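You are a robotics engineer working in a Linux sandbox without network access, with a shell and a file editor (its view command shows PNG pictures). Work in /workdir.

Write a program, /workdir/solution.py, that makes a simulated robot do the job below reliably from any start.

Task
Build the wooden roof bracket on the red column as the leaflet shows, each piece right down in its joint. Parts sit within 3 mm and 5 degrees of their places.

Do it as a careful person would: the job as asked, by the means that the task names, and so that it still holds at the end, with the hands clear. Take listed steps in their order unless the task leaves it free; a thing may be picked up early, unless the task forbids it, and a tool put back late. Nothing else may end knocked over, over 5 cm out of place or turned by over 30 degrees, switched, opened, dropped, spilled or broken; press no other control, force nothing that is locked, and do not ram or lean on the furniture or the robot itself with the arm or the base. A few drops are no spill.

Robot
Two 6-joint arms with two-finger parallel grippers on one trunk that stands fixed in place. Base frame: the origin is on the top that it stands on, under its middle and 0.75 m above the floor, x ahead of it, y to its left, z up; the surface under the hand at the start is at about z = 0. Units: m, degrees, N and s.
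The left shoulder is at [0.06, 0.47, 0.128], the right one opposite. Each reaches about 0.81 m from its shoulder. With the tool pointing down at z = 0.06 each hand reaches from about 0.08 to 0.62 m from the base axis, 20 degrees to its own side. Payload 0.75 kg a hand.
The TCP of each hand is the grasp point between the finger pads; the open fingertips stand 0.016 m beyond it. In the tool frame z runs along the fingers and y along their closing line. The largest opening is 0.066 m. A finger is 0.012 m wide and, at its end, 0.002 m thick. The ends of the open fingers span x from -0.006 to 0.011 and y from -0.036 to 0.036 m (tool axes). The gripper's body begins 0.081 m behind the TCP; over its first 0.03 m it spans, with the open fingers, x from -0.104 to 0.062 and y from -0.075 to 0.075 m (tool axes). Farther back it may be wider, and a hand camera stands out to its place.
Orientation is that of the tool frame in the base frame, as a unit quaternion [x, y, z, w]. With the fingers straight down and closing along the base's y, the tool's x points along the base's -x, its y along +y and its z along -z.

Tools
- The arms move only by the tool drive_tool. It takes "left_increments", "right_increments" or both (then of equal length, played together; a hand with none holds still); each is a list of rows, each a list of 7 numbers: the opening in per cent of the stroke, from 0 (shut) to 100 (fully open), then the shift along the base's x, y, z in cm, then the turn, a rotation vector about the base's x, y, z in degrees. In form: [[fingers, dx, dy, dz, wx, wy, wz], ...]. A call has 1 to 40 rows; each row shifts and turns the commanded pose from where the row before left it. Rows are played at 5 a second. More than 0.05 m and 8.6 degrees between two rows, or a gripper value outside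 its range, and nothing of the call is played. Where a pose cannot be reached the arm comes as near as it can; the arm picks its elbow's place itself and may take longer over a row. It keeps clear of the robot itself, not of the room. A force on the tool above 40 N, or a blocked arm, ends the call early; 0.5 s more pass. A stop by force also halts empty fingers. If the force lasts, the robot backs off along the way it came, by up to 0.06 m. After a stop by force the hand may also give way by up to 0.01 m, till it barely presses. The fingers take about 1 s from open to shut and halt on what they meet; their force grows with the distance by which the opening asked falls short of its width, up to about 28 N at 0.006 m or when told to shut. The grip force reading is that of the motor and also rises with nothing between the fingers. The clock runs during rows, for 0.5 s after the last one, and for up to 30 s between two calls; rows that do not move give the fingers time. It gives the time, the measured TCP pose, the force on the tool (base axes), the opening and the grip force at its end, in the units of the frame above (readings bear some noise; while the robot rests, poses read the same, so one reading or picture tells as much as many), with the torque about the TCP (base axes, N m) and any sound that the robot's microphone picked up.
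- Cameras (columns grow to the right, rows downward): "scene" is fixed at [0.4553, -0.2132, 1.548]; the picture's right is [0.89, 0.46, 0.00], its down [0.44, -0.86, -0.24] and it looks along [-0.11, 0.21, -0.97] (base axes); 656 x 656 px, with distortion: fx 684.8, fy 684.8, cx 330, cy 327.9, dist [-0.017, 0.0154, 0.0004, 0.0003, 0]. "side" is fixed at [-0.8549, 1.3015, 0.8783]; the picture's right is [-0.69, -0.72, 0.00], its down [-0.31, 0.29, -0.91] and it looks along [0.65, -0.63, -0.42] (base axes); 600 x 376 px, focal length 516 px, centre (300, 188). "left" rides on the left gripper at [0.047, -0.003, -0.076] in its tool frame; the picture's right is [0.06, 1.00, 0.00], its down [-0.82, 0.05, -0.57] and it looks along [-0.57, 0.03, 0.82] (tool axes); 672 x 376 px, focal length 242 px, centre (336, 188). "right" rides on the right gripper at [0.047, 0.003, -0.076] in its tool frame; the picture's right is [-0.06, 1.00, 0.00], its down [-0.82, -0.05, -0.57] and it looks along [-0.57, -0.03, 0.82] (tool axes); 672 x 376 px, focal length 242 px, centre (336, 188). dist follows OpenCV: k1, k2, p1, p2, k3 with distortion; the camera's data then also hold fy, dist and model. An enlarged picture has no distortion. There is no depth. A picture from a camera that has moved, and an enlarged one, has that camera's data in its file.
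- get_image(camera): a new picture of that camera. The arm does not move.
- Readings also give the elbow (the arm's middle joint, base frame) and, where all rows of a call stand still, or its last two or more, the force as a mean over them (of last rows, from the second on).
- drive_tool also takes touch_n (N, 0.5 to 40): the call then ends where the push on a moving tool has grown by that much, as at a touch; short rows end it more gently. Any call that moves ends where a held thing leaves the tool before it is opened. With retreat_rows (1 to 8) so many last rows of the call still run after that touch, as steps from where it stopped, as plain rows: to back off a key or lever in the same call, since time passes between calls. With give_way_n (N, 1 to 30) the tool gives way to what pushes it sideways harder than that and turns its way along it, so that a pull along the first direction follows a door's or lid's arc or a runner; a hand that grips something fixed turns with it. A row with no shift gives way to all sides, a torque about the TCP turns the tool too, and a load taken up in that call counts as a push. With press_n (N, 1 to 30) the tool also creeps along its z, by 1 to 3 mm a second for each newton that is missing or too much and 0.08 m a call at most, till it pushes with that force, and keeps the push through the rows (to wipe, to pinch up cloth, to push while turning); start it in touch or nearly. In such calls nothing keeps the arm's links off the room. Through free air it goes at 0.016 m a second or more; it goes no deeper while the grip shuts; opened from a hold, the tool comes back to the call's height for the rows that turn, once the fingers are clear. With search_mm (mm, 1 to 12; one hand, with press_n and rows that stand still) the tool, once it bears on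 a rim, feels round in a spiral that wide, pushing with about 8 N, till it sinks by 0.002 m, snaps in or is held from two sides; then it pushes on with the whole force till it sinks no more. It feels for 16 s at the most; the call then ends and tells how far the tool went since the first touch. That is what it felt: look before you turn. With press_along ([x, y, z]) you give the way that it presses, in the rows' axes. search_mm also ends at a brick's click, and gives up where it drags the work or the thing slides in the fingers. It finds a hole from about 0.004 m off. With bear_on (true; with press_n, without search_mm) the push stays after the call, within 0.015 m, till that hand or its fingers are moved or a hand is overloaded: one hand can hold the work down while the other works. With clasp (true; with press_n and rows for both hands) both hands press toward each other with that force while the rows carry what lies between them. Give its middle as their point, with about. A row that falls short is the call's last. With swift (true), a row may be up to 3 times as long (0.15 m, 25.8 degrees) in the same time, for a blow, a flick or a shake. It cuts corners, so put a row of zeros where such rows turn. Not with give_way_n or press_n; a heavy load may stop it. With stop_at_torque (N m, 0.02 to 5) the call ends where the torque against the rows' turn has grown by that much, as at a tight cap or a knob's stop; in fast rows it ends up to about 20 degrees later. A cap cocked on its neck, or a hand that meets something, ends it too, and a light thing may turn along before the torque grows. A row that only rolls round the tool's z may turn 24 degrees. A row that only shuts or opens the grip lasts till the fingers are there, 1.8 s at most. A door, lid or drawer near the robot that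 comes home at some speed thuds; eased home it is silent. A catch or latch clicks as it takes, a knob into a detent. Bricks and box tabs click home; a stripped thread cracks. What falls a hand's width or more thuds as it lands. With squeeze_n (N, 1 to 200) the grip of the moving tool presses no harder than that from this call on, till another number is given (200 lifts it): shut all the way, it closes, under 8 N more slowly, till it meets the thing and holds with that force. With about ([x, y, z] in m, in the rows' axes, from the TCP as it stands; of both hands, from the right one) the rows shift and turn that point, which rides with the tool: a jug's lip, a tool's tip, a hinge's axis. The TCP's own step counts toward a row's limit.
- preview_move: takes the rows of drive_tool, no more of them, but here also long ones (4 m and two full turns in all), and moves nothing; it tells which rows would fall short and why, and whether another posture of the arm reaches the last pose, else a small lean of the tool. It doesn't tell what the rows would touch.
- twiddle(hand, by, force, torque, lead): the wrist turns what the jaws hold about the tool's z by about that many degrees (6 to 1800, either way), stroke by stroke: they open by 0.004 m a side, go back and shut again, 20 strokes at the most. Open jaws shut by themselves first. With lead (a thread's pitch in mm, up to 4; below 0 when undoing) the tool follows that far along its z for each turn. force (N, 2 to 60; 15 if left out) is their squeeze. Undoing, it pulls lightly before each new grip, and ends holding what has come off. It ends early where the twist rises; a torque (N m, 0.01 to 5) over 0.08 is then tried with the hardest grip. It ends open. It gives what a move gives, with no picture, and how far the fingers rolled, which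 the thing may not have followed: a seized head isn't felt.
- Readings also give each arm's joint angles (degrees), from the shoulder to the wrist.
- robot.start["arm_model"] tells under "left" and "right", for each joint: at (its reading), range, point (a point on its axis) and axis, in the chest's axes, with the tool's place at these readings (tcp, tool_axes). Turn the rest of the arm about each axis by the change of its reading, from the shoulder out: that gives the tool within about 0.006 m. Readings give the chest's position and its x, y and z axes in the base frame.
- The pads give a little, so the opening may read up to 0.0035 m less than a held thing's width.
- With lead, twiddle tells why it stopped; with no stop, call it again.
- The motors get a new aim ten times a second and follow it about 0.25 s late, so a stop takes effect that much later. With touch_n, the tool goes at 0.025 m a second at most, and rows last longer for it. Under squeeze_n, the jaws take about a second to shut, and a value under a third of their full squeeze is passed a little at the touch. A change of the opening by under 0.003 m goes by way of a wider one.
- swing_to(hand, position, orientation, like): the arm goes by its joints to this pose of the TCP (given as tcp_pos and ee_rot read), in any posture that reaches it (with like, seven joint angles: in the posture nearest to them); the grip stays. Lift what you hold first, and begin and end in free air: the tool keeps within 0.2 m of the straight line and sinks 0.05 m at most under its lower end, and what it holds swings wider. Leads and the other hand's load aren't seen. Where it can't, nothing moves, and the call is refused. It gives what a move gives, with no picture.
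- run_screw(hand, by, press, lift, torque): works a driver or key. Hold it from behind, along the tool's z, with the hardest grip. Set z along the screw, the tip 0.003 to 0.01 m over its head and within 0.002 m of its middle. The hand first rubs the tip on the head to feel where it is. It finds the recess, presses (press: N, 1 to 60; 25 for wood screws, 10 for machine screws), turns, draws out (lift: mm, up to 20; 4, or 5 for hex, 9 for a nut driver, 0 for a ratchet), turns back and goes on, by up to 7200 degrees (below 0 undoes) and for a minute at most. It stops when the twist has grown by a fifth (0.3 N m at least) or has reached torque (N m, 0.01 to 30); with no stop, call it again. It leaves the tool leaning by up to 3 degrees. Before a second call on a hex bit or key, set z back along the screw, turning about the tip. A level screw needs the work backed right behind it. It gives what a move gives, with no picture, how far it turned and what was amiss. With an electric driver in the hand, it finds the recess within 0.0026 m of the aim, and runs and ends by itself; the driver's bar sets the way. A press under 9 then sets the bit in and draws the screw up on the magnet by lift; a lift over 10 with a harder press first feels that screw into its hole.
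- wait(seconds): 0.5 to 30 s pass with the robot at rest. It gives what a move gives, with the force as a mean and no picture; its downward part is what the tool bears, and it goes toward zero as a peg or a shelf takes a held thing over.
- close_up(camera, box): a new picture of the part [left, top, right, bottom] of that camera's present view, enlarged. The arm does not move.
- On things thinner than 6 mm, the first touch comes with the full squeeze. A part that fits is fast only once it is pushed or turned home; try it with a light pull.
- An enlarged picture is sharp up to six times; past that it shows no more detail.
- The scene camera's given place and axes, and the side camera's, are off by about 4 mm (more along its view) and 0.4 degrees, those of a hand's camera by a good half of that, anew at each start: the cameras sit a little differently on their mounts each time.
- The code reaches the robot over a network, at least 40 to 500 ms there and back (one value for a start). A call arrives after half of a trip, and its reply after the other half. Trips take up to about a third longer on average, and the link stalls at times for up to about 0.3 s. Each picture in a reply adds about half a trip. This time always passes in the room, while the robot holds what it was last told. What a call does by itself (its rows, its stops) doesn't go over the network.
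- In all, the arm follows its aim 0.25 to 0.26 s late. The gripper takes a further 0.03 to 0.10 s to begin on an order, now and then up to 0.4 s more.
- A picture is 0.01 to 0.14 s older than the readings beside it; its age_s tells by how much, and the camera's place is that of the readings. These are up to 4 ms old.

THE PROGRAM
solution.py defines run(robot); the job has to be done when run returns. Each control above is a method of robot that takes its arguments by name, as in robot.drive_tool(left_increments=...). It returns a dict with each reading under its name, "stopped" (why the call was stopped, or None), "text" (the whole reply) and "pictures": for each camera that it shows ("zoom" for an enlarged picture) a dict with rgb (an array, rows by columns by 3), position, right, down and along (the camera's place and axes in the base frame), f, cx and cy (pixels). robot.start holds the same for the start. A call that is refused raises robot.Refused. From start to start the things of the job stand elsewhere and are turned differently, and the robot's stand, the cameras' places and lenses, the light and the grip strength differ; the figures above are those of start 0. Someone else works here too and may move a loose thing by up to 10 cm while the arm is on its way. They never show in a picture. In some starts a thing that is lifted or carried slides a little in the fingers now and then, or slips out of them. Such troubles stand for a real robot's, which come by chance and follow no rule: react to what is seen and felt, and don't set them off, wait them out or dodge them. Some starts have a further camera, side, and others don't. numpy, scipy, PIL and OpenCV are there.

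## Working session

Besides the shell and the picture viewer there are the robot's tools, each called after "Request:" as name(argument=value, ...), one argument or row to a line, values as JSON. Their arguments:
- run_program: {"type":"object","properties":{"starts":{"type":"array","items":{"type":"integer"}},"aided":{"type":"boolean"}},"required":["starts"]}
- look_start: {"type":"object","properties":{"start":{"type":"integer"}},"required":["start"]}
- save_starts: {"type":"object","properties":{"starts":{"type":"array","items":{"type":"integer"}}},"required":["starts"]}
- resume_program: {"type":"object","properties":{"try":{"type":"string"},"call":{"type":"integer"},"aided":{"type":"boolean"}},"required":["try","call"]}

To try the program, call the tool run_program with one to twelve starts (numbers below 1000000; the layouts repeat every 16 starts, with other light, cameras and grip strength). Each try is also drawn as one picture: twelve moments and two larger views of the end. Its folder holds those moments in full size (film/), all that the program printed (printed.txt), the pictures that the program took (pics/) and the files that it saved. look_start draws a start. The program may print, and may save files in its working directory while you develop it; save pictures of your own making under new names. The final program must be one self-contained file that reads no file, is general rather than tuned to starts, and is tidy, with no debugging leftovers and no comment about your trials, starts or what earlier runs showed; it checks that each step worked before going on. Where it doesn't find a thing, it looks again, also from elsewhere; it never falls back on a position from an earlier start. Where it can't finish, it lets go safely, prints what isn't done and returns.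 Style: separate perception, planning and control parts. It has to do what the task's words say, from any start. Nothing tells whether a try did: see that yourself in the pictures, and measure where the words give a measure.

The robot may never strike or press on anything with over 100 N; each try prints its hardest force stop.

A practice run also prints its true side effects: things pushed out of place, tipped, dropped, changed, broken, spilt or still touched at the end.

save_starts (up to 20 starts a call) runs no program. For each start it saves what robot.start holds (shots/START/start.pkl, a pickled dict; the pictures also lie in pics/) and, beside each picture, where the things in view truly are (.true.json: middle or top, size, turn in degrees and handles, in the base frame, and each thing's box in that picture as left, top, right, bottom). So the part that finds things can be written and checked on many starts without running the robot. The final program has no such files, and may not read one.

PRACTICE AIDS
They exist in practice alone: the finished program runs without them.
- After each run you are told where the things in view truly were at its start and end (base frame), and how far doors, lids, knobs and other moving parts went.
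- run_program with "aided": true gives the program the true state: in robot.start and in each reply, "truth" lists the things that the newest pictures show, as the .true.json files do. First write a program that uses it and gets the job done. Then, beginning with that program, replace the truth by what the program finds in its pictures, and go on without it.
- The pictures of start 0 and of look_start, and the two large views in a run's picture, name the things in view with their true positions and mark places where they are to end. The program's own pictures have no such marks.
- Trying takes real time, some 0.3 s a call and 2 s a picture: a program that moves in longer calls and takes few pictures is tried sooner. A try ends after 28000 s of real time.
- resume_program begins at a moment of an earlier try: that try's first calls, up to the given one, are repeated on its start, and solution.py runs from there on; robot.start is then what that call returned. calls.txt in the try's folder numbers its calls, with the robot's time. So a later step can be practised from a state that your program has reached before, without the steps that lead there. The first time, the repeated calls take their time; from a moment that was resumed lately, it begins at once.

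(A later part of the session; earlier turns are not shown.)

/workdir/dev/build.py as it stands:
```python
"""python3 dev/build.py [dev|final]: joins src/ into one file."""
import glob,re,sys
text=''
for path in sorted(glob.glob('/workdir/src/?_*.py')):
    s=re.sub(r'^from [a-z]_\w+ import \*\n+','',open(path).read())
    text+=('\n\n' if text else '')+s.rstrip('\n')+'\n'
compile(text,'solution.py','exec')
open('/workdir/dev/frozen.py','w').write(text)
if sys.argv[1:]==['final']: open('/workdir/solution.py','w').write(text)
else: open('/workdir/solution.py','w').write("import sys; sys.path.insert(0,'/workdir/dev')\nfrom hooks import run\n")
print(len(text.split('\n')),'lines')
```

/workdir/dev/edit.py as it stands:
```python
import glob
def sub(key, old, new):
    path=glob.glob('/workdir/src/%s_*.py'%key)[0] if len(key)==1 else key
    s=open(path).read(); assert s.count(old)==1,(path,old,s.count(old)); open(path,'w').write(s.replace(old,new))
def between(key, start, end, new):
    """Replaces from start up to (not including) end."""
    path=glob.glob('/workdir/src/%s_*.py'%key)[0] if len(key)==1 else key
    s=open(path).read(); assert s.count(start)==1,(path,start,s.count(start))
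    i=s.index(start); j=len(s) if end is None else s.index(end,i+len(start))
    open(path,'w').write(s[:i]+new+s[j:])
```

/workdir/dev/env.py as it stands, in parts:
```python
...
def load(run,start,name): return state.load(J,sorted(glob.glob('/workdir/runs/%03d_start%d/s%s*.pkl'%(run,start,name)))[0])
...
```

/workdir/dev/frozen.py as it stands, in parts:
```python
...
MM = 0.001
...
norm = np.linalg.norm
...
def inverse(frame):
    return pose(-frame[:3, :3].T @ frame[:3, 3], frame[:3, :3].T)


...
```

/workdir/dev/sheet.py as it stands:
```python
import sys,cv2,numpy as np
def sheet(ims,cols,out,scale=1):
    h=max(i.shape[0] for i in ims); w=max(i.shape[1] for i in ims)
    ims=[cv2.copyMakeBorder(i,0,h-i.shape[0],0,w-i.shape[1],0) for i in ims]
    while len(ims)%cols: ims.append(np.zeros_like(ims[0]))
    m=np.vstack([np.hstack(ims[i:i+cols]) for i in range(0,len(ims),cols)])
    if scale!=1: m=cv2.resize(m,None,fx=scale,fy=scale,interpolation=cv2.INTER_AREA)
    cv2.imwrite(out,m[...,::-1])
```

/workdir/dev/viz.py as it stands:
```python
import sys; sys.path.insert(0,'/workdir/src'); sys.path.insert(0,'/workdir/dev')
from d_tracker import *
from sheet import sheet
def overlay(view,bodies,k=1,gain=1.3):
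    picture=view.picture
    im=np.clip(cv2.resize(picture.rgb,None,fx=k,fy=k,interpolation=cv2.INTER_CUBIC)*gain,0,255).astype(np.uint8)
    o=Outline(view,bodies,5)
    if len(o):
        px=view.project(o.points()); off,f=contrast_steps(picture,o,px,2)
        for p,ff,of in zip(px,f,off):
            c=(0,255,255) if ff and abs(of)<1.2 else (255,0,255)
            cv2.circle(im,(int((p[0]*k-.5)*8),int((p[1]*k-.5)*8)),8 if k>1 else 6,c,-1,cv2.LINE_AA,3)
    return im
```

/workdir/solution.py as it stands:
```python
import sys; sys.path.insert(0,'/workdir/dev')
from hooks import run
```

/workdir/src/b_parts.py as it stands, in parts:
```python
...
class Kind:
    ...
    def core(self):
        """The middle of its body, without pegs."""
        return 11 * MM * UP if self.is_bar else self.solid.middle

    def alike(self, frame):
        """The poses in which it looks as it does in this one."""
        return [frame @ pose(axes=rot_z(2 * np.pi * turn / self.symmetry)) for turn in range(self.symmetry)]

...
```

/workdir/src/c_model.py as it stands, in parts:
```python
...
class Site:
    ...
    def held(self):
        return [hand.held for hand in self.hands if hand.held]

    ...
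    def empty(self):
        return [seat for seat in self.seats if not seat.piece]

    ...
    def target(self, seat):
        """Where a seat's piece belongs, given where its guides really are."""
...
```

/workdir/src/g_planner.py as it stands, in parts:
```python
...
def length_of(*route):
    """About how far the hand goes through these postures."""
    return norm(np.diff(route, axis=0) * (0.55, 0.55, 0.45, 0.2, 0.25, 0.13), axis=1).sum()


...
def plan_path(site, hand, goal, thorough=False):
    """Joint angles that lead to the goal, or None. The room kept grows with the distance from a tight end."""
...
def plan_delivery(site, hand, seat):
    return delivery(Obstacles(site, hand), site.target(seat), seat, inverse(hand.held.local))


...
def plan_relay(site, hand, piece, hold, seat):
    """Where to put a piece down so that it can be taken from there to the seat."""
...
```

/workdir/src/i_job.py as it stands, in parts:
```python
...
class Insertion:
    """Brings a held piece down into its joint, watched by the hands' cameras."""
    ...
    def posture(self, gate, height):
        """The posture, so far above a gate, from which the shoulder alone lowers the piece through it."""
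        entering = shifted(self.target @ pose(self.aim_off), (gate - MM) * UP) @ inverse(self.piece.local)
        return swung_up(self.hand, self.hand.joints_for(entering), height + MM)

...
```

```bash
cd /workdir; cat src/h_drive.py; cat dev/hooks.py dev/env.py dev/test_plan.py
```

```text
from g_planner import *

# =============================================================================================
# Control: one arm
# =============================================================================================


class Setback(Exception):
    """Something did not work, and the step has to be begun anew."""


class Friction:
    """How far the aims have to lead the joints; a Kalman filter learns it from the moves.

    The lead has four parts of six values each: the offset of the commanded pose, the give under
    the arm's weight, a local remainder, and the band of friction within which a joint stays stuck.
    """
    OFFSET, LOCAL = slice(0, 6), slice(12, 18)
    SCATTER = np.array([0.07, 0.17, 0.28, 0.12, 0.22, 0.14]) * DEG
    ADRIFT = np.array([5 * MM] * 3 + [0.9 * DEG] * 3)  # how far the commanded pose may be from the one read

    def __init__(self, kinematics):
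        self.kinematics = kinematics
        self.values = np.r_[np.zeros(6), np.array([0, 2.3, 0.8, 6, 4, 0]) * DEG, np.zeros(6), np.ones(6)]
        self.covariance = np.diag(np.r_[self.ADRIFT, np.array([0, 1, 1, 5, 5, 0]) * DEG,
                                        [0.25 * DEG] * 6, [0, 0.2, 0, 0, 0, 0]] ** 2)

    def rows(self, joints, ways):
        tool = self.kinematics.tool(joints)
        offset = np.linalg.solve(self.kinematics.jacobian(joints, tool[:3, 3]), block_diag(np.eye(3), tool[:3, :3]))
        levers = self.kinematics.jacobian(joints, apply(tool, (0, 0, -0.12)))[2]
        bands = np.array([0.15, 0.25 - 1.15 * levers[SHOULDER], 0.28, 0.15, 0.15, 0.16]) * DEG
        return np.hstack([offset, np.diag(levers), np.eye(6), np.diag(ways * bands)])

    def aim_for(self, joints, ways):
        """The aim that brings each joint here from below (way 1) or from above (way -1)."""
        return joints + self.rows(joints, ways) @ self.values

    def ways(self, joints, aim):
        """Where in their bands of friction the joints rest, from -1 to 1."""
        middle = self.aim_for(joints, 0)
        return (aim - middle) / (self.aim_for(joints, 1) - middle)

    def forget(self, part, share, spread):
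        keep = np.ones(len(self.values))
        keep[part] = np.sqrt(1 - share)
        self.values, self.covariance = keep * self.values, np.outer(keep, keep) * self.covariance
        self.covariance[part, part] += share * spread ** 2 * np.eye(6)

    def learn(self, joints, aim, ways, travelled):
        """Takes in where the joints have come to rest. A way of 0 is not known; it counts only after a long move."""
        self.forget(self.LOCAL, min(1.0, 0.02 + travelled), 0.25 * DEG)
        far, rows = travelled > 0.1, self.rows(joints, ways)
        noise = self.SCATTER ** 2 + (ways == 0) * (0.4 * DEG if far else 100.0) ** 2
        surprise = aim - joints - rows @ self.values
        oddness = surprise @ np.linalg.solve(rows @ self.covariance @ rows.T + np.diag(noise), surprise) / 30
        if oddness > 1 and far:
            self.covariance[self.OFFSET, self.OFFSET] += np.diag(self.ADRIFT ** 2) * oddness
        elif oddness > 1:
            noise *= oddness
        gain = self.covariance @ rows.T @ np.linalg.inv(rows @ self.covariance @ rows.T + np.diag(noise))
        self.values += gain @ surprise
        self.covariance -= gain @ rows @ self.covariance


class Drive:
    """Moves one arm."""

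    def __init__(self, robot, hand):
        self.robot, self.hand, self.kinematics = robot, hand, hand.kinematics
        self.friction = Friction(hand.kinematics)
        self.aim, self.command = hand.joints, hand.reading
        self.opening = STROKE

    def rows_to(self, aim, stride):
        """Rows, none longer than the stride, that take the command to this aim."""
        count = 1
        while True:
            tools = [self.command] + [self.kinematics.tool(each) for each in np.linspace(self.aim, aim, count + 1)[1:]]
            steps = np.array([np.r_[after[:3, 3] - before[:3, 3], to_turn(after[:3, :3] @ before[:3, :3].T)]
                              for before, after in zip(tools, tools[1:])])
            excess = max(norm(steps[:, :3], axis=1).max() / stride, norm(steps[:, 3:], axis=1).max() / (8 * DEG))
            if excess <= 1:
                break
            count = max(count + 1, int(count * excess))
        self.aim, self.command = aim, tools[-1]
        return [[100 * self.opening / STROKE, *step[:3] * 100, *step[3:] / DEG] for step in steps]

    def play(self, aims, stride=0.03):
        """Sends the arm through these aims."""
        hand, before = self.hand, self.hand.angles
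        rows = np.array([row for aim in aims for row in self.rows_to(aim, stride)])
        for first in range(0, len(rows), 40):
            reply = self.robot.drive_tool(**{hand.side + '_increments': rows[first:first + 40].tolist()})
            hand.read(reply)
            if reply['stopped'] or 'out of reach' in reply['text']:
                self.aim, self.command = hand.joints, hand.reading
                self.friction.forget(Friction.OFFSET, 1.0, Friction.ADRIFT)
                hand.failures.append(hand.joints)
                raise Setback(f'the {hand.side} arm was stopped: {reply["stopped"] or "out of reach"}')
        moved = hand.angles - before
        if len(aims) > 1:
            ways = np.sign(aims[-1] - aims[-2]) * (np.abs(aims[-1] - aims[-2]) > 2 * DEG)
        else:
            strained = np.trunc(np.clip(self.friction.ways(hand.angles, self.aim), -1, 1))
            ways = np.where(np.abs(moved) > 0.15 * DEG, np.sign(moved), strained)
        self.friction.learn(hand.angles, self.aim, ways, norm(moved))
        if hand.held and self.opening == 0 and hand.opening < 8 * MM:
            raise Setback(f'the {hand.held.kind.name} has slipped out')

    def grip(self, opening):
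        self.opening = opening
        self.play([self.aim])

    def follow(self, path, stride=0.03):
        """Goes through these postures."""
        legs = np.diff([self.hand.joints, *path], axis=0)
        self.play([self.friction.aim_for(joints, np.clip(leg / (0.3 * DEG), -1, 1)) for joints, leg in zip(path, legs)],
                  stride)
        if np.abs(self.hand.angles - path[-1]).max() > 8 * DEG:
            raise Setback(f'the {self.hand.side} arm has not got to where it was sent')

    def nudge(self, change):
        """Turns some joints a little, and eases the others so that they stay stuck."""
        angles = self.hand.angles
        ways = np.where(change != 0, np.sign(change), np.clip(self.friction.ways(angles, self.aim), -0.3, 0.3))
        self.play([self.friction.aim_for(angles + change, ways)], 0.01)

    def misfit(self, body, goal, tolerance, on_arc=False):
        """How far a body on the tool is from its goal, and what each joint does about that (in tolerances).

        On the arc, it only has to be where the shoulder alone will bring it down to the goal.
        """
        now = body.world
        error = np.r_[goal[:3, 3] - now[:3, 3], to_turn(goal[:3, :3] @ now[:3, :3].T)]
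        effect = self.kinematics.jacobian(self.hand.joints, now[:3, 3])
        shear = np.eye(6)
        if on_arc:
            shear[:, 2] = -effect[:, SHOULDER] / effect[2, SHOULDER]
            shear[2, 2] = 1
        weigh = block_diag(goal[:3, :3].T, goal[:3, :3].T) @ shear / tolerance[:, None]
        return weigh @ error, weigh @ effect

    @staticmethod
    def within(error, factor=1.0):
        return max(norm(error[:2]), *np.abs(error[2:])) <= factor

    def settle(self, body, goal, tolerance, on_arc=False, tries=12):
        """Brings a body on the tool to its goal, stirring as few joints as will do."""
        for _ in range(tries):
            error, effect = self.misfit(body, goal, tolerance, on_arc)
            if self.within(error):
                return True
            best_cost, best = np.inf, None
            for chosen in map(np.array, itertools.islice(itertools.product((False, True), repeat=6), 1, None)):
                own = effect[:, chosen] * DEG
                turn = np.linalg.solve(own.T @ own + 0.5 * np.eye(chosen.sum()), own.T @ error)
                cost = np.sum((error - own @ turn) ** 2) + 0.5 * turn @ turn + np.sum((0.06 * own) ** 2 + 0.01)
                if cost < best_cost:
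                    best_cost, best = cost, np.zeros(6)
                    best[chosen] = 0.9 * turn * DEG
            self.nudge(best)
        return self.within(self.misfit(body, goal, tolerance, on_arc)[0])

    def sink(self, body, level, step=5 * MM):
        """Lowers a body on the tool to a level by the shoulder alone; False if it is held up on the way."""
        shoulder, stuck = np.eye(6)[SHOULDER], 0
        steady = self.friction.aim_for(self.hand.angles, 0)
        while (left := body.world[2, 3] - level) > 1.2 * MM and stuck < 3:
            lever = -self.kinematics.jacobian(self.hand.joints, body.world[:3, 3])[2, SHOULDER]
            lower = self.friction.aim_for(self.hand.angles + shoulder * min(left, step) / lever, shoulder)
            self.play([np.where(shoulder, lower, steady)], 0.02)
            stuck = stuck + 1 if body.world[2, 3] - level > left - 0.4 * MM else 0
        return stuck < 3

    def rise(self, height):
        """Lifts the tool by the shoulder alone."""
        self.follow([swung_up(self.hand, self.hand.joints, height)], 0.01)
"""Dev only: logs and overlays for the job."""
import sys; sys.path.insert(0,'/workdir/dev')
import time,pickle,os,traceback,types,shutil
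SRC=os.environ.get('JOBSRC','/workdir/dev/frozen.py')
import importlib.util
spec=importlib.util.spec_from_file_location('job',SRC); J=importlib.util.module_from_spec(spec); sys.modules['job']=J
for m in 'a_geometry b_parts c_model d_tracker e_finder f_eyes g_planner h_drive i_job'.split(): sys.modules[m]=J
spec.loader.exec_module(J)
from job import *
from viz import overlay
from sheet import sheet
np.set_printoptions(precision=1,suppress=True,linewidth=200)
LOG=open('log.txt','w',buffering=1); T0=time.time(); N=[0]; CALLS=[0]; CTX={'t':0}
def log(*a): print(' '.join(' '.join(map(str,('c%d'%CALLS[0],)+a)).replace('[ ','[').split(' ')).replace('  ',' ').replace('  ',' '),file=LOG)
U=np.r_[[MM]*3,[DEG]*3]
TRUTH=[]; MOVES=[]; LOOKS=[]
class Counting:
    def __init__(s,r): s._r=r; s.start=r.start; s.Refused=r.Refused
    def __getattr__(s,k):
        f=getattr(s._r,k)
        def g(**kw):
            CALLS[0]+=1; r=f(**kw)
            CTX['t']=r.get('t',CTX['t'])
            if k=='drive_tool': MOVES.append((CALLS[0],list(kw)[0][:-11],{n:v for n,v in r.items() if n.startswith(list(kw)[0][:4])}))
            if k=='drive_tool' and (r['stopped'] or 'short' in r['text'] or 'thud' in r['text'] or 'sound' in r['text']): log('TEXT',' | '.join(l for l in r['text'].split('\n') if not l.startswith(('left_','right_','chest','t:')))[:300])
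            if r.get('truth'): CTX['truth']=r['truth']; TRUTH.append((CALLS[0],r['truth']))
            return r
        return g
def wrap_(cls,name,after=None,before=None):
    f=getattr(cls,name)
    def g(*a,**k):
        if before: before(*a,**k)
        r=f(*a,**k)
        if after: after(r,*a,**k)
        return r
    setattr(cls,name,g)
def save(tag,fit):
    N[0]+=1; bodies=[b for b in fit.expected]
    if bodies and fit.views: sheet([overlay(v,bodies,gain=1.2) for v in fit.views],len(fit.views),'v%03d_%s.jpg'%(N[0],tag))
    return N[0]
def after_fit(fit,*a,**k): CTX['fit']=fit
wrap_(Eyes,'fit',after_fit)
def after_look(fit,eyes,hands,spot,radius,fresh=(),needed=(),share=None,unsure=None):
    failed=fit is None; fit=fit or CTX['fit']
    S=eyes.site; n=save('look',fit); txt=' FAILED' if failed else ''
    for h in hands:
        if h in fresh: txt+=' %s d%s t%s'%(h.side[0],np.round(h.drift/MM).astype(int),np.round(h.twist/DEG).astype(int))
        if h.held:
            txt+=' held %.2f'%fit.share(h.held); c=step_between(CTX.get('hold',h.held.local),h.held.local)/U; CTX['hold']=h.held.local
            if np.abs(c).max()>2.5 and np.abs(c).max()<80: txt+=' MOVED %s'%c
    b=[p for p in S.built if p in fit.expected]; l=[p for p in S.loose if p in fit.expected]
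    if l and not S.held and unsure is None: txt+=' loose %.2f'%fit.share(min(l,key=lambda p:norm(p.middle-spot)))
    if b: txt+=' built %.2f'%fit.share(*b)
    if S.held and S.empty and S.column and norm(S.held[0].middle-S.column.middle)<.3:
        e=step_between(S.target(S.empty[0]),S.held[0].world)/U; txt+=' ERR %s'%e
    if unsure is not None:
        for s in S.seats:
            if s.piece is unsure: txt+=' SEAT %s %.2f'%(step_between(S.target(s),unsure.world)/U,fit.share(unsure))
        txt+=' each '+' '.join('%d/%d'%(fit.found[p],fit.expected[p]) for p in S.built)
    if len(S.built)>1 and b: txt+=' L%s'%(step_between(S.seats[1].home,S.seats[1].piece.local)[3:]/DEG)
    LOOKS.append((CALLS[0],bool(fresh),failed,[(h.side,h.reading,h.tool.local,h.held.world if h.held else None) for h in hands],[p.world for p in S.built]))
    log(' v%d'%n,'F' if fresh else ' ',txt)
wrap_(Eyes,'look',after_look)
wrap_(Eyes,'inspect',lambda fit,e,hands,seat,r:after_look(fit,e,hands,seat.piece.middle,r,(),(),None,seat.piece))
def after_inhand(fit,eyes,hand):
    CTX['hold']=hand.held.local
    h=inverse(hand.held.local); log(' v%d inhand %.2f pad'%(save('inhand',fit),fit.share(hand.held)),apply(h,PAD)/MM,'axis z',h[:3,2]/DEG,'w %.1f'%(hand.opening/MM))
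wrap_(Eyes,'look_in_hand',after_inhand)
def after_take(r,eyes,view,slack):
    S=eyes.site; N[0]+=1; im=overlay(view,S.built+S.loose) if S.built+S.loose else view.picture.rgb.copy()
    for tr in S.trays:
        for l in tr.solid.lumps: cv2.polylines(im,[cv2.convexHull(view.project(apply(tr.world,l)).astype(np.int32))],True,(255,0,0),1)
    sheet([im],1,'v%03d_find.jpg'%N[0]); log(' v%d FOUND'%N[0],len(S.loose),'missing',{k.name:v for k,v in S.missing().items()},'tilted',[(p.kind.name,round(tilt_of(p.world)/DEG)) for p in S.loose if tilt_of(p.world)>.2])
    sheet([np.dstack([S.rough*255,np.clip(eyes.interest*100,0,255),0*S.rough]).astype(np.uint8)],1,'v%03d_map.png'%N[0])
wrap_(Eyes,'take_in',after_take)
wrap_(Job,'pick',None,lambda j,p:log('PICK',p.hand.side,p.piece.kind.name,p.piece.middle*1000,'cost %.1f'%p.cost,'tool z',p.hold[:3,2]/DEG,'pad',apply(p.hold,PAD)/MM,'manner',MANNERS.index(p.manner),'t %.0f'%CTX['t']) if p else log('PICK none'))
wrap_(Job,'put_down',lambda r,j,h,p:log(' down at',j.site.loose[-1].middle*1000),lambda j,h,p:log('PUT',h.side))
wrap_(Job,'hand_over',None,lambda j,h,p:log('HANDOVER',h.side,p.frame[:3,3]*1000,'cost %.1f'%p.cost,'pad',apply(p.hold,PAD)/MM,'z',p.hold[:3,2]/DEG))
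wrap_(Job,'fit_in',None,lambda j,h,s,p:log('FIT',h.side,j.site.seats.index(s),s.kind.name,p.frame[:3,3]*1000,'cost %.1f'%p.cost))
wrap_(Job,'travel',lambda r,j,h,g,*a,**k:log(' travel',h.side,'off',(h.reading[:3,3]-h.kinematics.tool(g)[:3,3])/MM))
def b_settle(d,*a,**k): CTX['c']=CALLS[0]
def a_settle(r,d,body,goal,tol,on_arc=False,tries=0):
    if CALLS[0]>CTX['c']: log(' settle',CALLS[0]-CTX['c'],r,d.misfit(body,goal,tol,on_arc)[0])
wrap_(Drive,'settle',a_settle,b_settle)
wrap_(Drive,'sink',lambda r,d,b,l,*a:log(' sink',CALLS[0]-CTX['c'],r,'%.1f'%((b.world[2,3]-l)/MM)),b_settle)
import state
def keep(tag,*more):
    j=CTX['job']; state.dump(J,'s%04d_%s.pkl'%(CALLS[0],tag),(j.site,j.eyes.greys,j.eyes.interest,{h.side:(d.friction,d.aim,d.command,d.opening) for h,d in j.drives.items()})+more)
wrap_(Job,'advance',None,lambda j:keep('advance'))
wrap_(Eyes,'take_in',None,lambda e,v,s:keep('take',v,s))
wrap_(Eyes,'shoot',lambda v,e,h,*a:keep('shot'+h.side[0],v))
_init=Setback.__init__
def init(self,*a): _init(self,*a); log('SETBACK',*a)
Setback.__init__=init
def run(robot):
    job=CTX['job']=Job(Counting(robot))
    try: job.build()
    except Exception: log(traceback.format_exc()[-1200:]); print(traceback.format_exc()[-150:])
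    pickle.dump(TRUTH,open('truth.pkl','wb')); pickle.dump((MOVES,LOOKS),open('moves.pkl','wb')); log('END cpu',time.process_time(),'built',len(job.site.built)-1,'t',CTX['t']); print('built',len(job.site.built)-1,'calls',CALLS[0],'real s',round(time.time()-T0))
"""Dev only: from env import *  gives the joined code as J, and load()."""
import sys,os,glob,pickle,json,time,importlib.util; sys.path.insert(0,'/workdir/dev')
spec=importlib.util.spec_from_file_location('job','/workdir/dev/frozen.py'); J=importlib.util.module_from_spec(spec); sys.modules['job']=J
for m in 'a_geometry b_parts c_model d_tracker e_finder f_eyes g_planner h_drive i_job'.split(): sys.modules[m]=J
spec.loader.exec_module(J)
from job import *
import state
from viz import overlay
from sheet import sheet
np.set_printoptions(precision=1,suppress=True,linewidth=200)
def load(run,start,name): return state.load(J,sorted(glob.glob('/workdir/runs/%03d_start%d/s%s*.pkl'%(run,start,name)))[0])
def eyes_for(run,start,snap):
    class R: pass
    R.start={'pictures':{n:dict(json.load(open('/workdir/runs/%03d_start%d/pics/000_%s.json'%(run,start,n))),rgb=cv2.imread('/workdir/runs/%03d_start%d/pics/000_%s.png'%(run,start,n))[...,::-1].copy()) for n in ('left','right','scene')}}
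    e=Eyes(R,snap[0]); e.greys,e.interest=snap[1:3]; return e
import sys,pickle,json,time; sys.path.insert(0,'/workdir/src')
from g_planner import *
np.set_printoptions(precision=2,suppress=True,linewidth=200)
KINDS={k.name:k for k in [LARGE,SMALL]+sum(BARS,[])}
def truth_site(s):
    d=pickle.load(open(f'/workdir/shots/{s}/start.pkl','rb')); S=Site(d); seen=[]
    import glob
    for s2 in (s%16,s%16+16):
      for f in glob.glob(f'/workdir/shots/{s2}/pics/*.true.json'):
        for t in json.load(open(f))['things']:
            if any(norm(np.array(t['centre'])-c)<.01 for c in seen): continue
            seen.append(np.array(t['centre'])); F=pose((*t['centre'][:2],t['foot_top_z'][0]),rot_z(t['yaw']*DEG))
            if t['name']=='model column': S.seats[0].piece=Piece(COLUMN,pose(F[:3,3],rot_z(90*DEG+wrap(t['yaw']*DEG,90*DEG))))
            elif t['name'] in KINDS: S.loose.append(Piece(KINDS[t['name']],F))
    S.rough[:]=0; S.located=True
    l=pickle.load(open('/workdir/dev/leaflets.pkl','rb'))[s%16]; S.leaflet=Body(pose((*l[:2],0),rot_z(l[2])),LEAFLET)
    S.trays=[Body(F,TRAYS[i]) for i,F in pickle.load(open('/workdir/dev/trays.pkl','rb')).get(s%16,[])]
    return S
if __name__=='__main__':
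  for s in map(int,sys.argv[1:]):
    S=truth_site(s); out=[]; t0=time.time()
    for h in S.hands: h.stand_at(h.kinematics.tool(drawn_in(h,h.outward*20*DEG)))
    print('start',s,len(S.loose),'missing',{k.name:v for k,v in S.missing().items()})
    for seat in S.seats[1:]:
        txt=''
        for _ in range(5):
            p=plan_pick(S)
            if not p: txt+='NOPICK'+str([(q.world[:3,3],yaw_of(q.world)/DEG,[round(best_reach(Obstacles(S,h,[q],False),q.kind,q.world,hold,True).cost,1) for h in S.hands for hold,c in holds(q.kind)]) for q in S.loose if q.kind is seat.kind]); break
            h=p.hand; S.loose.remove(p.piece); h.held=p.piece; p.piece.carrier=h.tool; p.piece.local=inverse(p.hold); p.piece.hand_to(None); h.take(p.piece); p.hold=inverse(p.piece.local)
            txt+='' if p.manner is EASY else 'm%d'%MANNERS.index(p.manner); z=apply(p.hold,PAD)[2]/MM; txt+='h%d'%z if z>16.5 else ''; txt+='%s%d/%d'%(h.side[0].upper(),round(np.arcsin(p.hold[0,2]+p.hold[1,2])/DEG),round(p.hold[0,3]/MM))+('X' if abs(p.hold[0,1])>.7 else '')
            d=p.piece.kind is seat.kind and plan_delivery(S,h,seat)
            if d:
                q0=h.joints; q=swung_up(h,h.joints_for(d.frame@d.hold),.04); h.stand_at(h.kinematics.tool(q)); w=plan_watch(S,h,seat); h.stand_at(h.kinematics.tool(q0))
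                txt+='(%.1f)'%(p.cost); h.give_up(); break
            r=plan_relay(S,h,p.piece,p.hold,S.seat_for(p.piece.kind)); h.give_up(); p.piece.local=r.frame; S.loose.append(p.piece); txt+='>'
        seat.piece=Piece(seat.kind,seat.home); seat.piece.carrier=seat.carrier.piece
        out.append(txt)
    print('  ',' '.join(out),'%.0fs'%(time.time()-t0))
```

```bash
cd /workdir; cat src/i_job.py
```

```text
from h_drive import *

# =============================================================================================
# Control: the job
# =============================================================================================


def tolerances(shift_mm, turn_degrees):
    return np.r_[np.array(shift_mm) * MM, np.array(turn_degrees) * DEG]


ROUGHLY = tolerances((2.0, 2.0, 3.0), (3, 4, 3))
FOR_GRASP = tolerances((1.5, 2.0, 1.3), (2.5, 4, 3))
FOR_BLOCK = tolerances((0.5, 0.5, 1.5), (1.2, 1.2, 1.5))
FOR_BAR = tolerances((0.55, 0.5, 1.5), (1.2, 0.7, 0.4))
SEATED = tolerances((2.0, 2.0, 1.2), (3.5, 3.5, 5))
SAME_HOLD = tolerances((9, 9, 9), (10, 10, 10))
HOVER = 3 * MM       # how far above a joint a piece is lined up
ENGAGED = 3.5 * MM   # how far it then goes in before the next look
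LET_GO = 1.5 * MM    # how far above its place it is let go, so that the hand does not bear on the bracket
PATIENCE = 60        # steps without progress after which the job is given up; a setback counts as three


class Insertion:
    """Brings a held piece down into its joint, watched by the hands' cameras."""

    def __init__(self, eyes, drive, hands, seat):
        self.eyes, self.drive, self.hands, self.seat = eyes, drive, hands, seat
        self.site, self.hand, self.piece = eyes.site, drive.hand, drive.hand.held
        self.radius = 70 * MM if seat.kind.is_bar else 45 * MM
        self.tolerance = FOR_BAR if seat.kind.is_bar else FOR_BLOCK
        self.aim_off, self.hold = np.array([seat.lead, 0.0, 0.0]), self.piece.local

    @property
    def target(self):
        return self.site.target(self.seat)

    @property
    def height(self):
        return apply(inverse(self.target), self.piece.world[:3, 3])[2]

    def posture(self, gate, height):
        """The posture, so far above a gate, from which the shoulder alone lowers the piece through it."""
        entering = shifted(self.target @ pose(self.aim_off), (gate - MM) * UP) @ inverse(self.piece.local)
        return swung_up(self.hand, self.hand.joints_for(entering), height + MM)

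    def look(self, fresh=()):
        """Updates the model, with a wider search if need be; False if piece or bracket are not made out."""
        needed = [self.site.built, [self.piece]]
        spot = self.target[:3, 3] + 12 * MM * UP
        fit = self.eyes.look(self.hands, spot, self.radius + 35 * MM * bool(fresh), fresh, needed)
        if not fit or fit.share(self.piece) < CLEARLY:
            self.eyes.look_in_hand(self.hand)
            fit = self.eyes.look(self.hands, spot, self.radius + 60 * MM, self.hands, needed)
        if np.any(np.abs(step_between(self.hold, self.piece.local)) > SAME_HOLD):
            raise Setback(f'the {self.piece.kind.name} has shifted in the fingers')
        return bool(fit)

    def line_up(self, gate):
        for tried in range(7):
            goal = self.hand.tool_at(self.posture(gate, HOVER)) @ self.piece.local
            error = self.drive.misfit(self.piece, goal, self.tolerance, on_arc=True)[0]
            if self.drive.within(error, 1.3 + 0.12 * tried):
                return True
            settled = self.drive.settle(self.piece, goal, self.tolerance, on_arc=True)
            if not self.look() or (tried > 2 and not settled):
                break
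        return False

    def enter(self):
        """Takes the piece through its gates; False if it is caught at one."""
        gates = self.seat.gates
        for gate, level in zip(gates, [below + HOVER for below in gates[1:]] + [gates[-1] - ENGAGED]):
            if not self.line_up(gate):
                return False
            self.drive.sink(self.piece, self.target[2, 3] + level, 7 * MM)
            if not self.look() or self.height > gate - 1.6 * MM:
                return False
        return True

    def finish(self):
        """Lowers the piece the rest of the way. A bar also turns the bracket square with the column."""
        if self.seat.kind.is_bar:
            self.drive.sink(self.piece, self.target[2, 3] + 3.5 * MM)
            square_on = pose(self.target[:3, 3] + 3 * MM * UP, (self.site.column.world @ self.seat.nominal)[:3, :3])
            error = step_between(square_on, self.piece.world)
            if abs(error[5]) > 0.8 * DEG or abs(error[0]) > 0.9 * MM:
                self.drive.settle(self.piece, square_on, 1.2 * FOR_BAR, tries=5)
                self.look()
        self.drive.sink(self.piece, self.target[2, 3] + LET_GO)


class Job:
    def __init__(self, robot):
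        self.site = Site(robot.start)
        self.eyes = Eyes(robot, self.site)
        self.drives = {hand: Drive(robot, hand) for hand in self.site.hands}
        self.random = np.random.default_rng(0)

    def build(self):
        site = self.site
        for hand in site.hands:
            self.eyes.calibrate(hand, *self.eyes.fingers_view(hand))
        self.eyes.suspect()
        most, effort = 0, 0
        while site.empty and effort < PATIENCE:
            effort += 1 if self.attempt(self.advance) else 3
            if len(site.built) > most:
                most, effort = len(site.built), 0
        self.stand_clear()
        if site.empty:
            print('Not in place:', ', '.join(seat.kind.name for seat in site.empty))
        else:
            print('The bracket is built.')

    def attempt(self, step, *arguments):
        """Runs a step; after a setback the hands back off and the model is put right."""
        try:
            step(*arguments)
            return True
        except Setback as setback:
            print(f'Setback: {setback}.')
        for hand in self.site.hands:
            hand.setbacks += 1
            with suppress(Setback):
                self.back_off(hand)
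        return False

    def advance(self):
        """Does the next thing that the state of the work calls for."""
        site, seat = self.site, self.site.empty[0]
        hand = next((hand for hand in site.hands if hand.held), None)
        if site.lacking() or (self.eyes.due and site.missing()):
            self.take_stock()
            if site.lacking():
                self.eyes.disturbed = True
                self.eyes.suspect()
                raise Setback(f'no {site.lacking().name} is in sight')
        elif not hand:
            self.pick(plan_pick(site))
        elif hand.held.kind is seat.kind and hand.setbacks % 3 < 2 and (plan := plan_delivery(site, hand, seat)):
            self.fit_in(hand, seat, plan)
        else:
            self.pass_on(hand)

    def stand_clear(self):
        for hand in self.site.hands * 3:
            if hand.held:
                self.attempt(self.pass_on, hand)
        for hand in self.site.hands:
            self.attempt(self.rest, hand)

    # Getting about

    def travel(self, hand, goal, make_way=True):
        """Takes a hand to a posture; the other one makes way if it has to."""
        path = plan_path(self.site, hand, goal)
        if path is None and make_way:
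            with suppress(Setback):
                self.rest(self.site.other(hand))
            path = plan_path(self.site, hand, goal)
        path = path or plan_path(self.site, hand, goal, thorough=True)
        if path is None:
            hand.failures.append(goal)
            raise Setback(f'the {hand.side} hand finds no way')
        self.drives[hand].follow(path[1:])
        hand.recall(goal)

    def rest(self, hand, heading=15 * DEG):
        goal = drawn_in(hand, hand.outward * heading)
        if norm(goal - hand.joints) > 5 * DEG:
            self.travel(hand, goal, make_way=False)

    def back_off(self, hand):
        """Notes a piece that has slipped out, and lifts a hand that is close to something."""
        site, drive = self.site, self.drives[hand]
        if hand.held and hand.opening < 8 * MM:
            self.eyes.lose(hand.give_up(), fallen=True)
        if not hand.held and drive.opening == 0:
            drive.grip(min(hand.opening + 14 * MM, STROKE))
        if site.column and Obstacles(site, hand).room(hand.joints, 10 * MM) < 10 * MM:
            drive.follow([lifted(hand, hand.joints, 30 * MM)], 0.01)

    def take_stock(self):
        """Looks for what is missing: first with the scene camera, then with the hands' own."""
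        site, self.eyes.due = self.site, False
        for hand in site.hands:
            with suppress(Setback):
                self.rest(hand, 100 * DEG)
        self.eyes.survey()
        for _ in range(16):
            if not site.missing() or self.eyes.interest.sum() * CELL ** 2 < (15 * MM) ** 2:
                break
            spot, options = plan_search(site, self.eyes.interest, self.eyes.searched)
            hand, joints, camera = options[0] if options else (None, None, spot)
            self.eyes.searched.append((spot, camera))
            if hand:
                self.drives[hand].opening = STROKE
                self.travel(hand, joints)
                self.eyes.search(hand, spot)

    # Taking and putting down

    def grasp(self, plan, standoff=STANDOFF, make_way=True):
        """Closes a hand on a loose piece."""
        site, hand, piece = self.site, plan.hand, plan.piece
        drive, hold = self.drives[hand], inverse(piece.world) @ plan.frame @ plan.hold
        radius = np.inf if piece.kind.is_bar else 0.08
        near = PAD[2] - between_fingers(piece.kind, hold)[:, 2].min() + 12 * MM

        def tool(back=0.0):
            return standing_off(piece.world @ hold, back)

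        def fail(reason, lost=False):
            hand.failures.append(hand.joints)
            if lost:
                self.eyes.lose(piece)
            raise Setback(reason)

        drive.opening = plan.manner.opening(piece.kind, hold)
        self.travel(hand, hand.joints_for(tool(standoff)), make_way)
        if not self.eyes.look([hand], tool()[:3, 3], radius, [hand], [[piece]], 0.5):
            fail(f'the {piece.kind.name} is not where it was', lost=True)
        drive.follow([hand.joints_for(tool(near))], 0.015)
        if not self.eyes.look([hand], tool()[:3, 3], 0.7 * radius, (), [[piece]], 0.55):
            fail(f'the {piece.kind.name} is not where it was', lost=True)
        if Obstacles(site, hand, [piece], give=plan.manner.give).room(hand.joints_for(tool()), 0.0) < -2 * MM:
            fail(f'there is no room for the fingers beside the {piece.kind.name}')
        drive.settle(hand.tool, tool(near), ROUGHLY if plan.manner is EASY else FOR_GRASP, tries=6)
        drive.follow([hand.joints_for(tool(MM))], 0.004)
        short = -step_between(tool(), hand.tool.world)[2]
        on_rim = np.clip(21 * MM - apply(hold, PAD)[2], 0, 8 * MM)  # how much higher the fingers still get a hold
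        goal = tool(min(short, on_rim) if short > 4 * MM else 0.0)
        drive.settle(hand.tool, goal, FOR_GRASP, tries=4)
        if not drive.within(drive.misfit(hand.tool, goal, FOR_GRASP)[0], 2.5):
            fail(f'the fingers do not get down beside the {piece.kind.name}')
        drive.grip(0.0)
        if abs(hand.opening - 2 * piece.kind.core[2] if abs(hold[2, 1]) > 0.7 else hand.opening - piece.kind.width) > 4 * MM:
            fail(f'the {piece.kind.name} was missed', lost=True)
        site.loose.remove(piece)
        hand.take(piece)

    def pick(self, plan):
        if not plan:
            self.eyes.suspect()
            raise Setback(f'no {self.site.empty[0].kind.name} can be reached')
        hand = plan.hand
        self.grasp(plan)
        self.drives[hand].follow([lifted(hand, hand.joints, 25 * MM), hand.joints_for(standing_off(hand.tool.world))], 0.015)
        self.eyes.look_in_hand(hand)

    def pass_on(self, hand):
        """Gets rid of a piece that cannot go to its seat as it is held."""
        site, piece, hold = self.site, hand.held, inverse(hand.held.local)
        if plan := plan_relay(site, hand, piece, hold, site.seat_for(piece.kind)):
            self.put_down(hand, plan)
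        elif plan := plan_hand_over(site, hand, piece.kind, hold):
            self.hand_over(hand, plan)
        else:
            raise Setback(f'there is no room to put the {piece.kind.name} down')

    def hand_over(self, giver, plan):
        site, piece = self.site, giver.held
        self.travel(giver, giver.joints_for(plan.frame @ inverse(piece.local)))
        self.eyes.look_in_hand(giver)
        held = piece.local
        site.loose.append(giver.give_up())
        plan.piece, plan.frame = piece, piece.world
        try:
            self.grasp(plan, WIDE_STANDOFF, make_way=False)
        except Setback:
            site.loose = [each for each in site.loose if each is not piece]
            piece.local = giver.tool.world @ held
            giver.take(piece)
            self.let_go(plan.hand, self.drives[plan.hand].opening or plan.hand.opening + NARROW.spare)
            raise
        self.let_go(giver, giver.opening + NARROW.spare)
        self.eyes.look_in_hand(plan.hand)

    def let_go(self, hand, opening):
        """Opens a hand and draws it back."""
        self.drives[hand].grip(min(opening, STROKE))
        self.drives[hand].follow([hand.joints_for(standing_off(hand.tool.world))], 0.015)

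    def put_down(self, hand, plan):
        site, drive, piece = self.site, self.drives[hand], hand.held
        self.travel(hand, hand.joints_for(shifted(plan.frame @ plan.hold, 45 * MM * UP)))
        self.eyes.look([hand], plan.frame[:3, 3], np.inf, [hand], [[piece]])
        drive.follow([hand.joints_for(shifted(plan.frame, 10 * MM * UP) @ inverse(piece.local))], 0.015)
        drive.sink(piece, -8 * MM, 4 * MM)
        site.loose.append(hand.give_up())
        piece.local = pose(piece.world[:3, 3] * [1, 1, 0], rot_z(yaw_of(piece.world)))
        piece.local = site.resting(piece)
        self.let_go(hand, hand.opening + EASY.spare)

    # Fitting a piece into the bracket

    def fit_in(self, hand, seat, plan):
        site, drive, piece = self.site, self.drives[hand], hand.held
        turn = min(piece.kind.alike(np.eye(4)), key=lambda each: norm(site.target(seat) @ each - plan.frame))
        piece.local = piece.local @ inverse(turn)
        insertion = Insertion(self.eyes, drive, [hand], seat)
        self.travel(hand, insertion.posture(seat.gates[0], 35 * MM))
        if not insertion.look([hand]):
            hand.failures.append(hand.joints)
            self.eyes.lose_bracket()
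            drive.rise(50 * MM)
            raise Setback('the bracket is not where it was')
        if not plan_delivery(site, hand, seat) or hand.kinematics.leeway(insertion.posture(0.0, 0.0)) < -2 * DEG:
            raise Setback(f'the {piece.kind.name} has shifted in the fingers')
        watchers = self.post_watcher(hand, seat)
        insertion.hands += watchers
        for tried in range(3):
            drive.follow([insertion.posture(seat.gates[0], 11 * MM)], 0.01)
            if insertion.look(() if tried else watchers) and insertion.enter():
                break
            insertion.aim_off[:2] = self.random.normal((seat.lead, 0), 0.3 * MM)
        else:
            hand.failures.append(hand.joints)
            drive.rise(25 * MM)
            self.check_neighbours(insertion.hands, self.eyes.look(insertion.hands, insertion.target[:3, 3], 0.12))
            raise Setback(f'the {piece.kind.name} does not go into its joint')
        insertion.finish()
        seat.piece = hand.give_up()
        piece.hand_to(seat.carrier.piece)
        drive.grip(min(piece.kind.width + EASY.spare, STROKE))
        drive.rise(45 * MM)
        self.check_neighbours(insertion.hands, self.check_seated(insertion.hands, seat))

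    def check_neighbours(self, hands, fit):
        """Looks closely at each piece that lies on top and did not show as it should in this fit."""
        for seat in self.site.uppermost():
            if fit.expected[seat.piece] > 25 and fit.share(seat.piece) < BORNE_OUT:
                self.check_seated(hands, seat)

    def check_seated(self, hands, seat):
        """Makes sure that a piece is down in its joint, and gives the fit that shows it."""
        site, piece = self.site, seat.piece
        for wider in (1.0, 1.6):
            fit = self.eyes.inspect(hands, seat, wider * (85 * MM if piece.kind.is_bar else 60 * MM))
            found = fit.share(piece) > BORNE_OUT
            if found and np.all(np.abs(step_between(site.target(seat), piece.world)) < SEATED):
                return fit
        site.loose += site.vacate(seat)
        if not found:
            self.eyes.lose(piece, fallen=True)
        raise Setback(f'the {piece.kind.name} is not down in its joint')

    def post_watcher(self, holder, seat):
        """Brings the other hand to where it sees the joint from the side, if it can get there."""
        watcher = self.site.other(holder)
        self.drives[watcher].opening = STROKE
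        for joints in plan_watch(self.site, holder, seat)[:4]:
            if path := plan_path(self.site, watcher, joints):
                self.drives[watcher].follow(path[1:])
                watcher.recall(joints)
                return [watcher]
        return []


def run(robot):
    Job(robot).build()
```

```bash
cd /workdir; cat > /tmp/e5.py <<'EOF'
import sys; sys.path.insert(0,'/workdir/dev')
from edit import *
sub('i',"""        if abs(hand.opening - 2 * piece.kind.core[2] if abs(hold[2, 1]) > 0.7 else hand.opening - piece.kind.width) > 4 * MM:
""","""        width = 2 * piece.kind.core[2] if abs(hold[2, 1]) > 0.7 else piece.kind.width
        if abs(hand.opening - width) > 4 * MM:
""")
EOF
python3 /tmp/e5.py; python3 dev/build.py; (timeout 560 python3 dev/test_plan.py 3 14 > /tmp/p1.txt 2>&1 &) ; timeout 560 python3 dev/test_plan.py 10 11 > /tmp/p2.txt 2>&1; sleep 20; cat /tmp/p1.txt /tmp/p2.txt
```

```text
2398 lines
start 3 15 missing {}
   R0/3(3.2) L10/-41(3.6) L0/-40(3.5) R0/3(2.4) R20/0(2.7) R10/2(2.7) R0/3(2.7) L0/-20(3.6) L10/-21(3.8) R10/2(3.1) L20/0(3.5) R-12/0X(6.1) m4R40/-3(21.6) L0/-25(2.8) L10/-26(3.6) 16s
start 14 15 missing {}
   R10/2(3.3) L0/-40(3.6) L10/-41(3.4) R10/2(2.5) R20/0(2.9) R20/0(3.3) R0/3(3.2) L0/-20(3.5) L10/-21(3.7) R0/3(3.2) L30/-1(3.7) R30/-1(3.8) R-24/0X(5.9) L10/-26(2.7) L10/-26(3.5) 10s
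start 10 15 missing {}
   R0/3(3.3) L10/-41(3.9) L40/-46(5.9) R0/3(3.2) L10/2(3.2) R10/2(3.6) R10/2(3.3) L20/-23(4.0) R-12/0X>L0/-20>R10/-21(3.8) R0/3(3.1) R30/-1(4.0) R-24/6(4.4) h16R0/3(4.4) L20/-28(4.2) L0/-52>R10/-26(3.6) 17s
start 11 15 missing {}
   L10/2(2.2) L10/-41(3.5) L0/-40(3.7) L-12/5(2.3) L20/0(2.6) L10/2(3.2) L40/0X(7.2) L0/-20(3.4) L10/-21(3.5) R40/-3(4.2) R0/3>L0/3(3.1) R0/3>L10/2(3.2) R40/-3>L0/3(3.1) L20/-28(2.6) L10/-26(3.2) 15s
```

```bash
cd /workdir; grep -E "SETBACK|PICK|PUT|FIT|END" runs/030_start10/log.txt | sed -n 1,14p; grep -E "SETBACK|PICK|PUT|FIT|END" runs/030_start11/log.txt | tail -22 | head -12; cat > /tmp/t1.py <<'EOF'
import sys; sys.path.insert(0,'/workdir/dev')
from env import *
for a in ((30,10,'0097_adv'),(30,11,'0620_adv')):
    S=load(*a)[0]
    for h in S.hands: h.setbacks=0; h.failures=[]
    hand=[h for h in S.hands if h.held]
    print(a,[h.side for h in hand],len(S.built))
    if hand:
        h=hand[0]; seat=S.empty[0]; p=plan_delivery(S,h,seat); print('delivery',p.cost)
        if p:
            piece=h.held
            turn = min(piece.kind.alike(np.eye(4)), key=lambda each: norm(S.target(seat) @ each - p.frame))
            piece.local = piece.local @ inverse(turn)
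            class D: hand=h
            class E: site=S
            ins=Insertion(E,D,[h],seat); goal=ins.posture(seat.gates[0],35*MM)
            for th in (False,True):
                t=time.time(); r=plan_path(S,h,goal,th); print(th,None if r is None else (len(r),length_of(*r)),time.time()-t)
        else:
            t=time.time(); r=plan_relay(S,h,h.held,inverse(h.held.local),seat); print('relay',r.cost,time.time()-t)
EOF
python3 /tmp/t1.py
```

```text
c13 PICK right large block [271.3 -310.2 20.5] cost 3.3 tool z [ 0. 0. -57.3] pad [0. 0. 16.] manner 0 t 19
c22 FIT right 1 large block [358.2 -44.4 85. ] cost 1.0
c42 PICK left short green arm [336. 390.7 18. ] cost 3.9 tool z [ 9.9 0. -56.4] pad [-43. 0. 12.] manner 0 t 71
c51 FIT left 2 short green arm [358. -44.1 106.1] cost 1.2
c87 PICK left short blue arm [287. 343.7 18.9] cost 5.0 tool z [-11.9 0. -56. ] pad [43. 0. 12.] manner 0 t 127
c96 FIT left 3 short blue arm [357.9 -44.2 106. ] cost 2.0
c97 SETBACK the left hand finds no way
c97 FIT left 3 short blue arm [357.9 -44.2 106. ] cost 3.1
c97 SETBACK the left hand finds no way
c97 FIT left 3 short blue arm [357.9 -44.2 106. ] cost 4.1
c97 SETBACK the left hand finds no way
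c97 FIT left 3 short blue arm [357.9 -44.2 106. ] cost 5.2
c97 SETBACK the left hand finds no way
c97 FIT left 3 short blue arm [357.9 -44.2 106. ] cost 6.3
c563 PUT right
c574 PICK left small block [119.8 -4.2 10. ] cost 3.1 tool z [ 0. 0. -57.3] pad [0. 0. 13.5] manner 0 t 899
c583 FIT left 13 small block [236.3 210.3 161.6] cost 0.6
c611 PICK left green beam [245.5 327.5 8.4] cost 2.5 tool z [ 9.9 0. -56.4] pad [-28. 0. 12.] manner 0 t 956
c619 FIT left 14 green beam [325.2 213. 174. ] cost 0.7
c620 SETBACK the left hand finds no way
c620 FIT left 14 green beam [325.2 213. 174. ] cost 1.0
c620 SETBACK the left hand finds no way
c620 FIT left 14 green beam [325.2 213. 174. ] cost 2.6
c620 SETBACK the left hand finds no way
c620 FIT left 14 green beam [325.2 213. 174. ] cost 2.9
c620 SETBACK the left hand finds no way
(30, 10, '0097_adv') ['left'] 3
delivery inf
relay 2.868778313785025 0.5152602195739746
(30, 11, '0620_adv') ['left'] 14
delivery 0.6578384329625085
False None 0.1839160919189453
True (5, np.float64(1.0359584401605129)) 0.557025671005249
```

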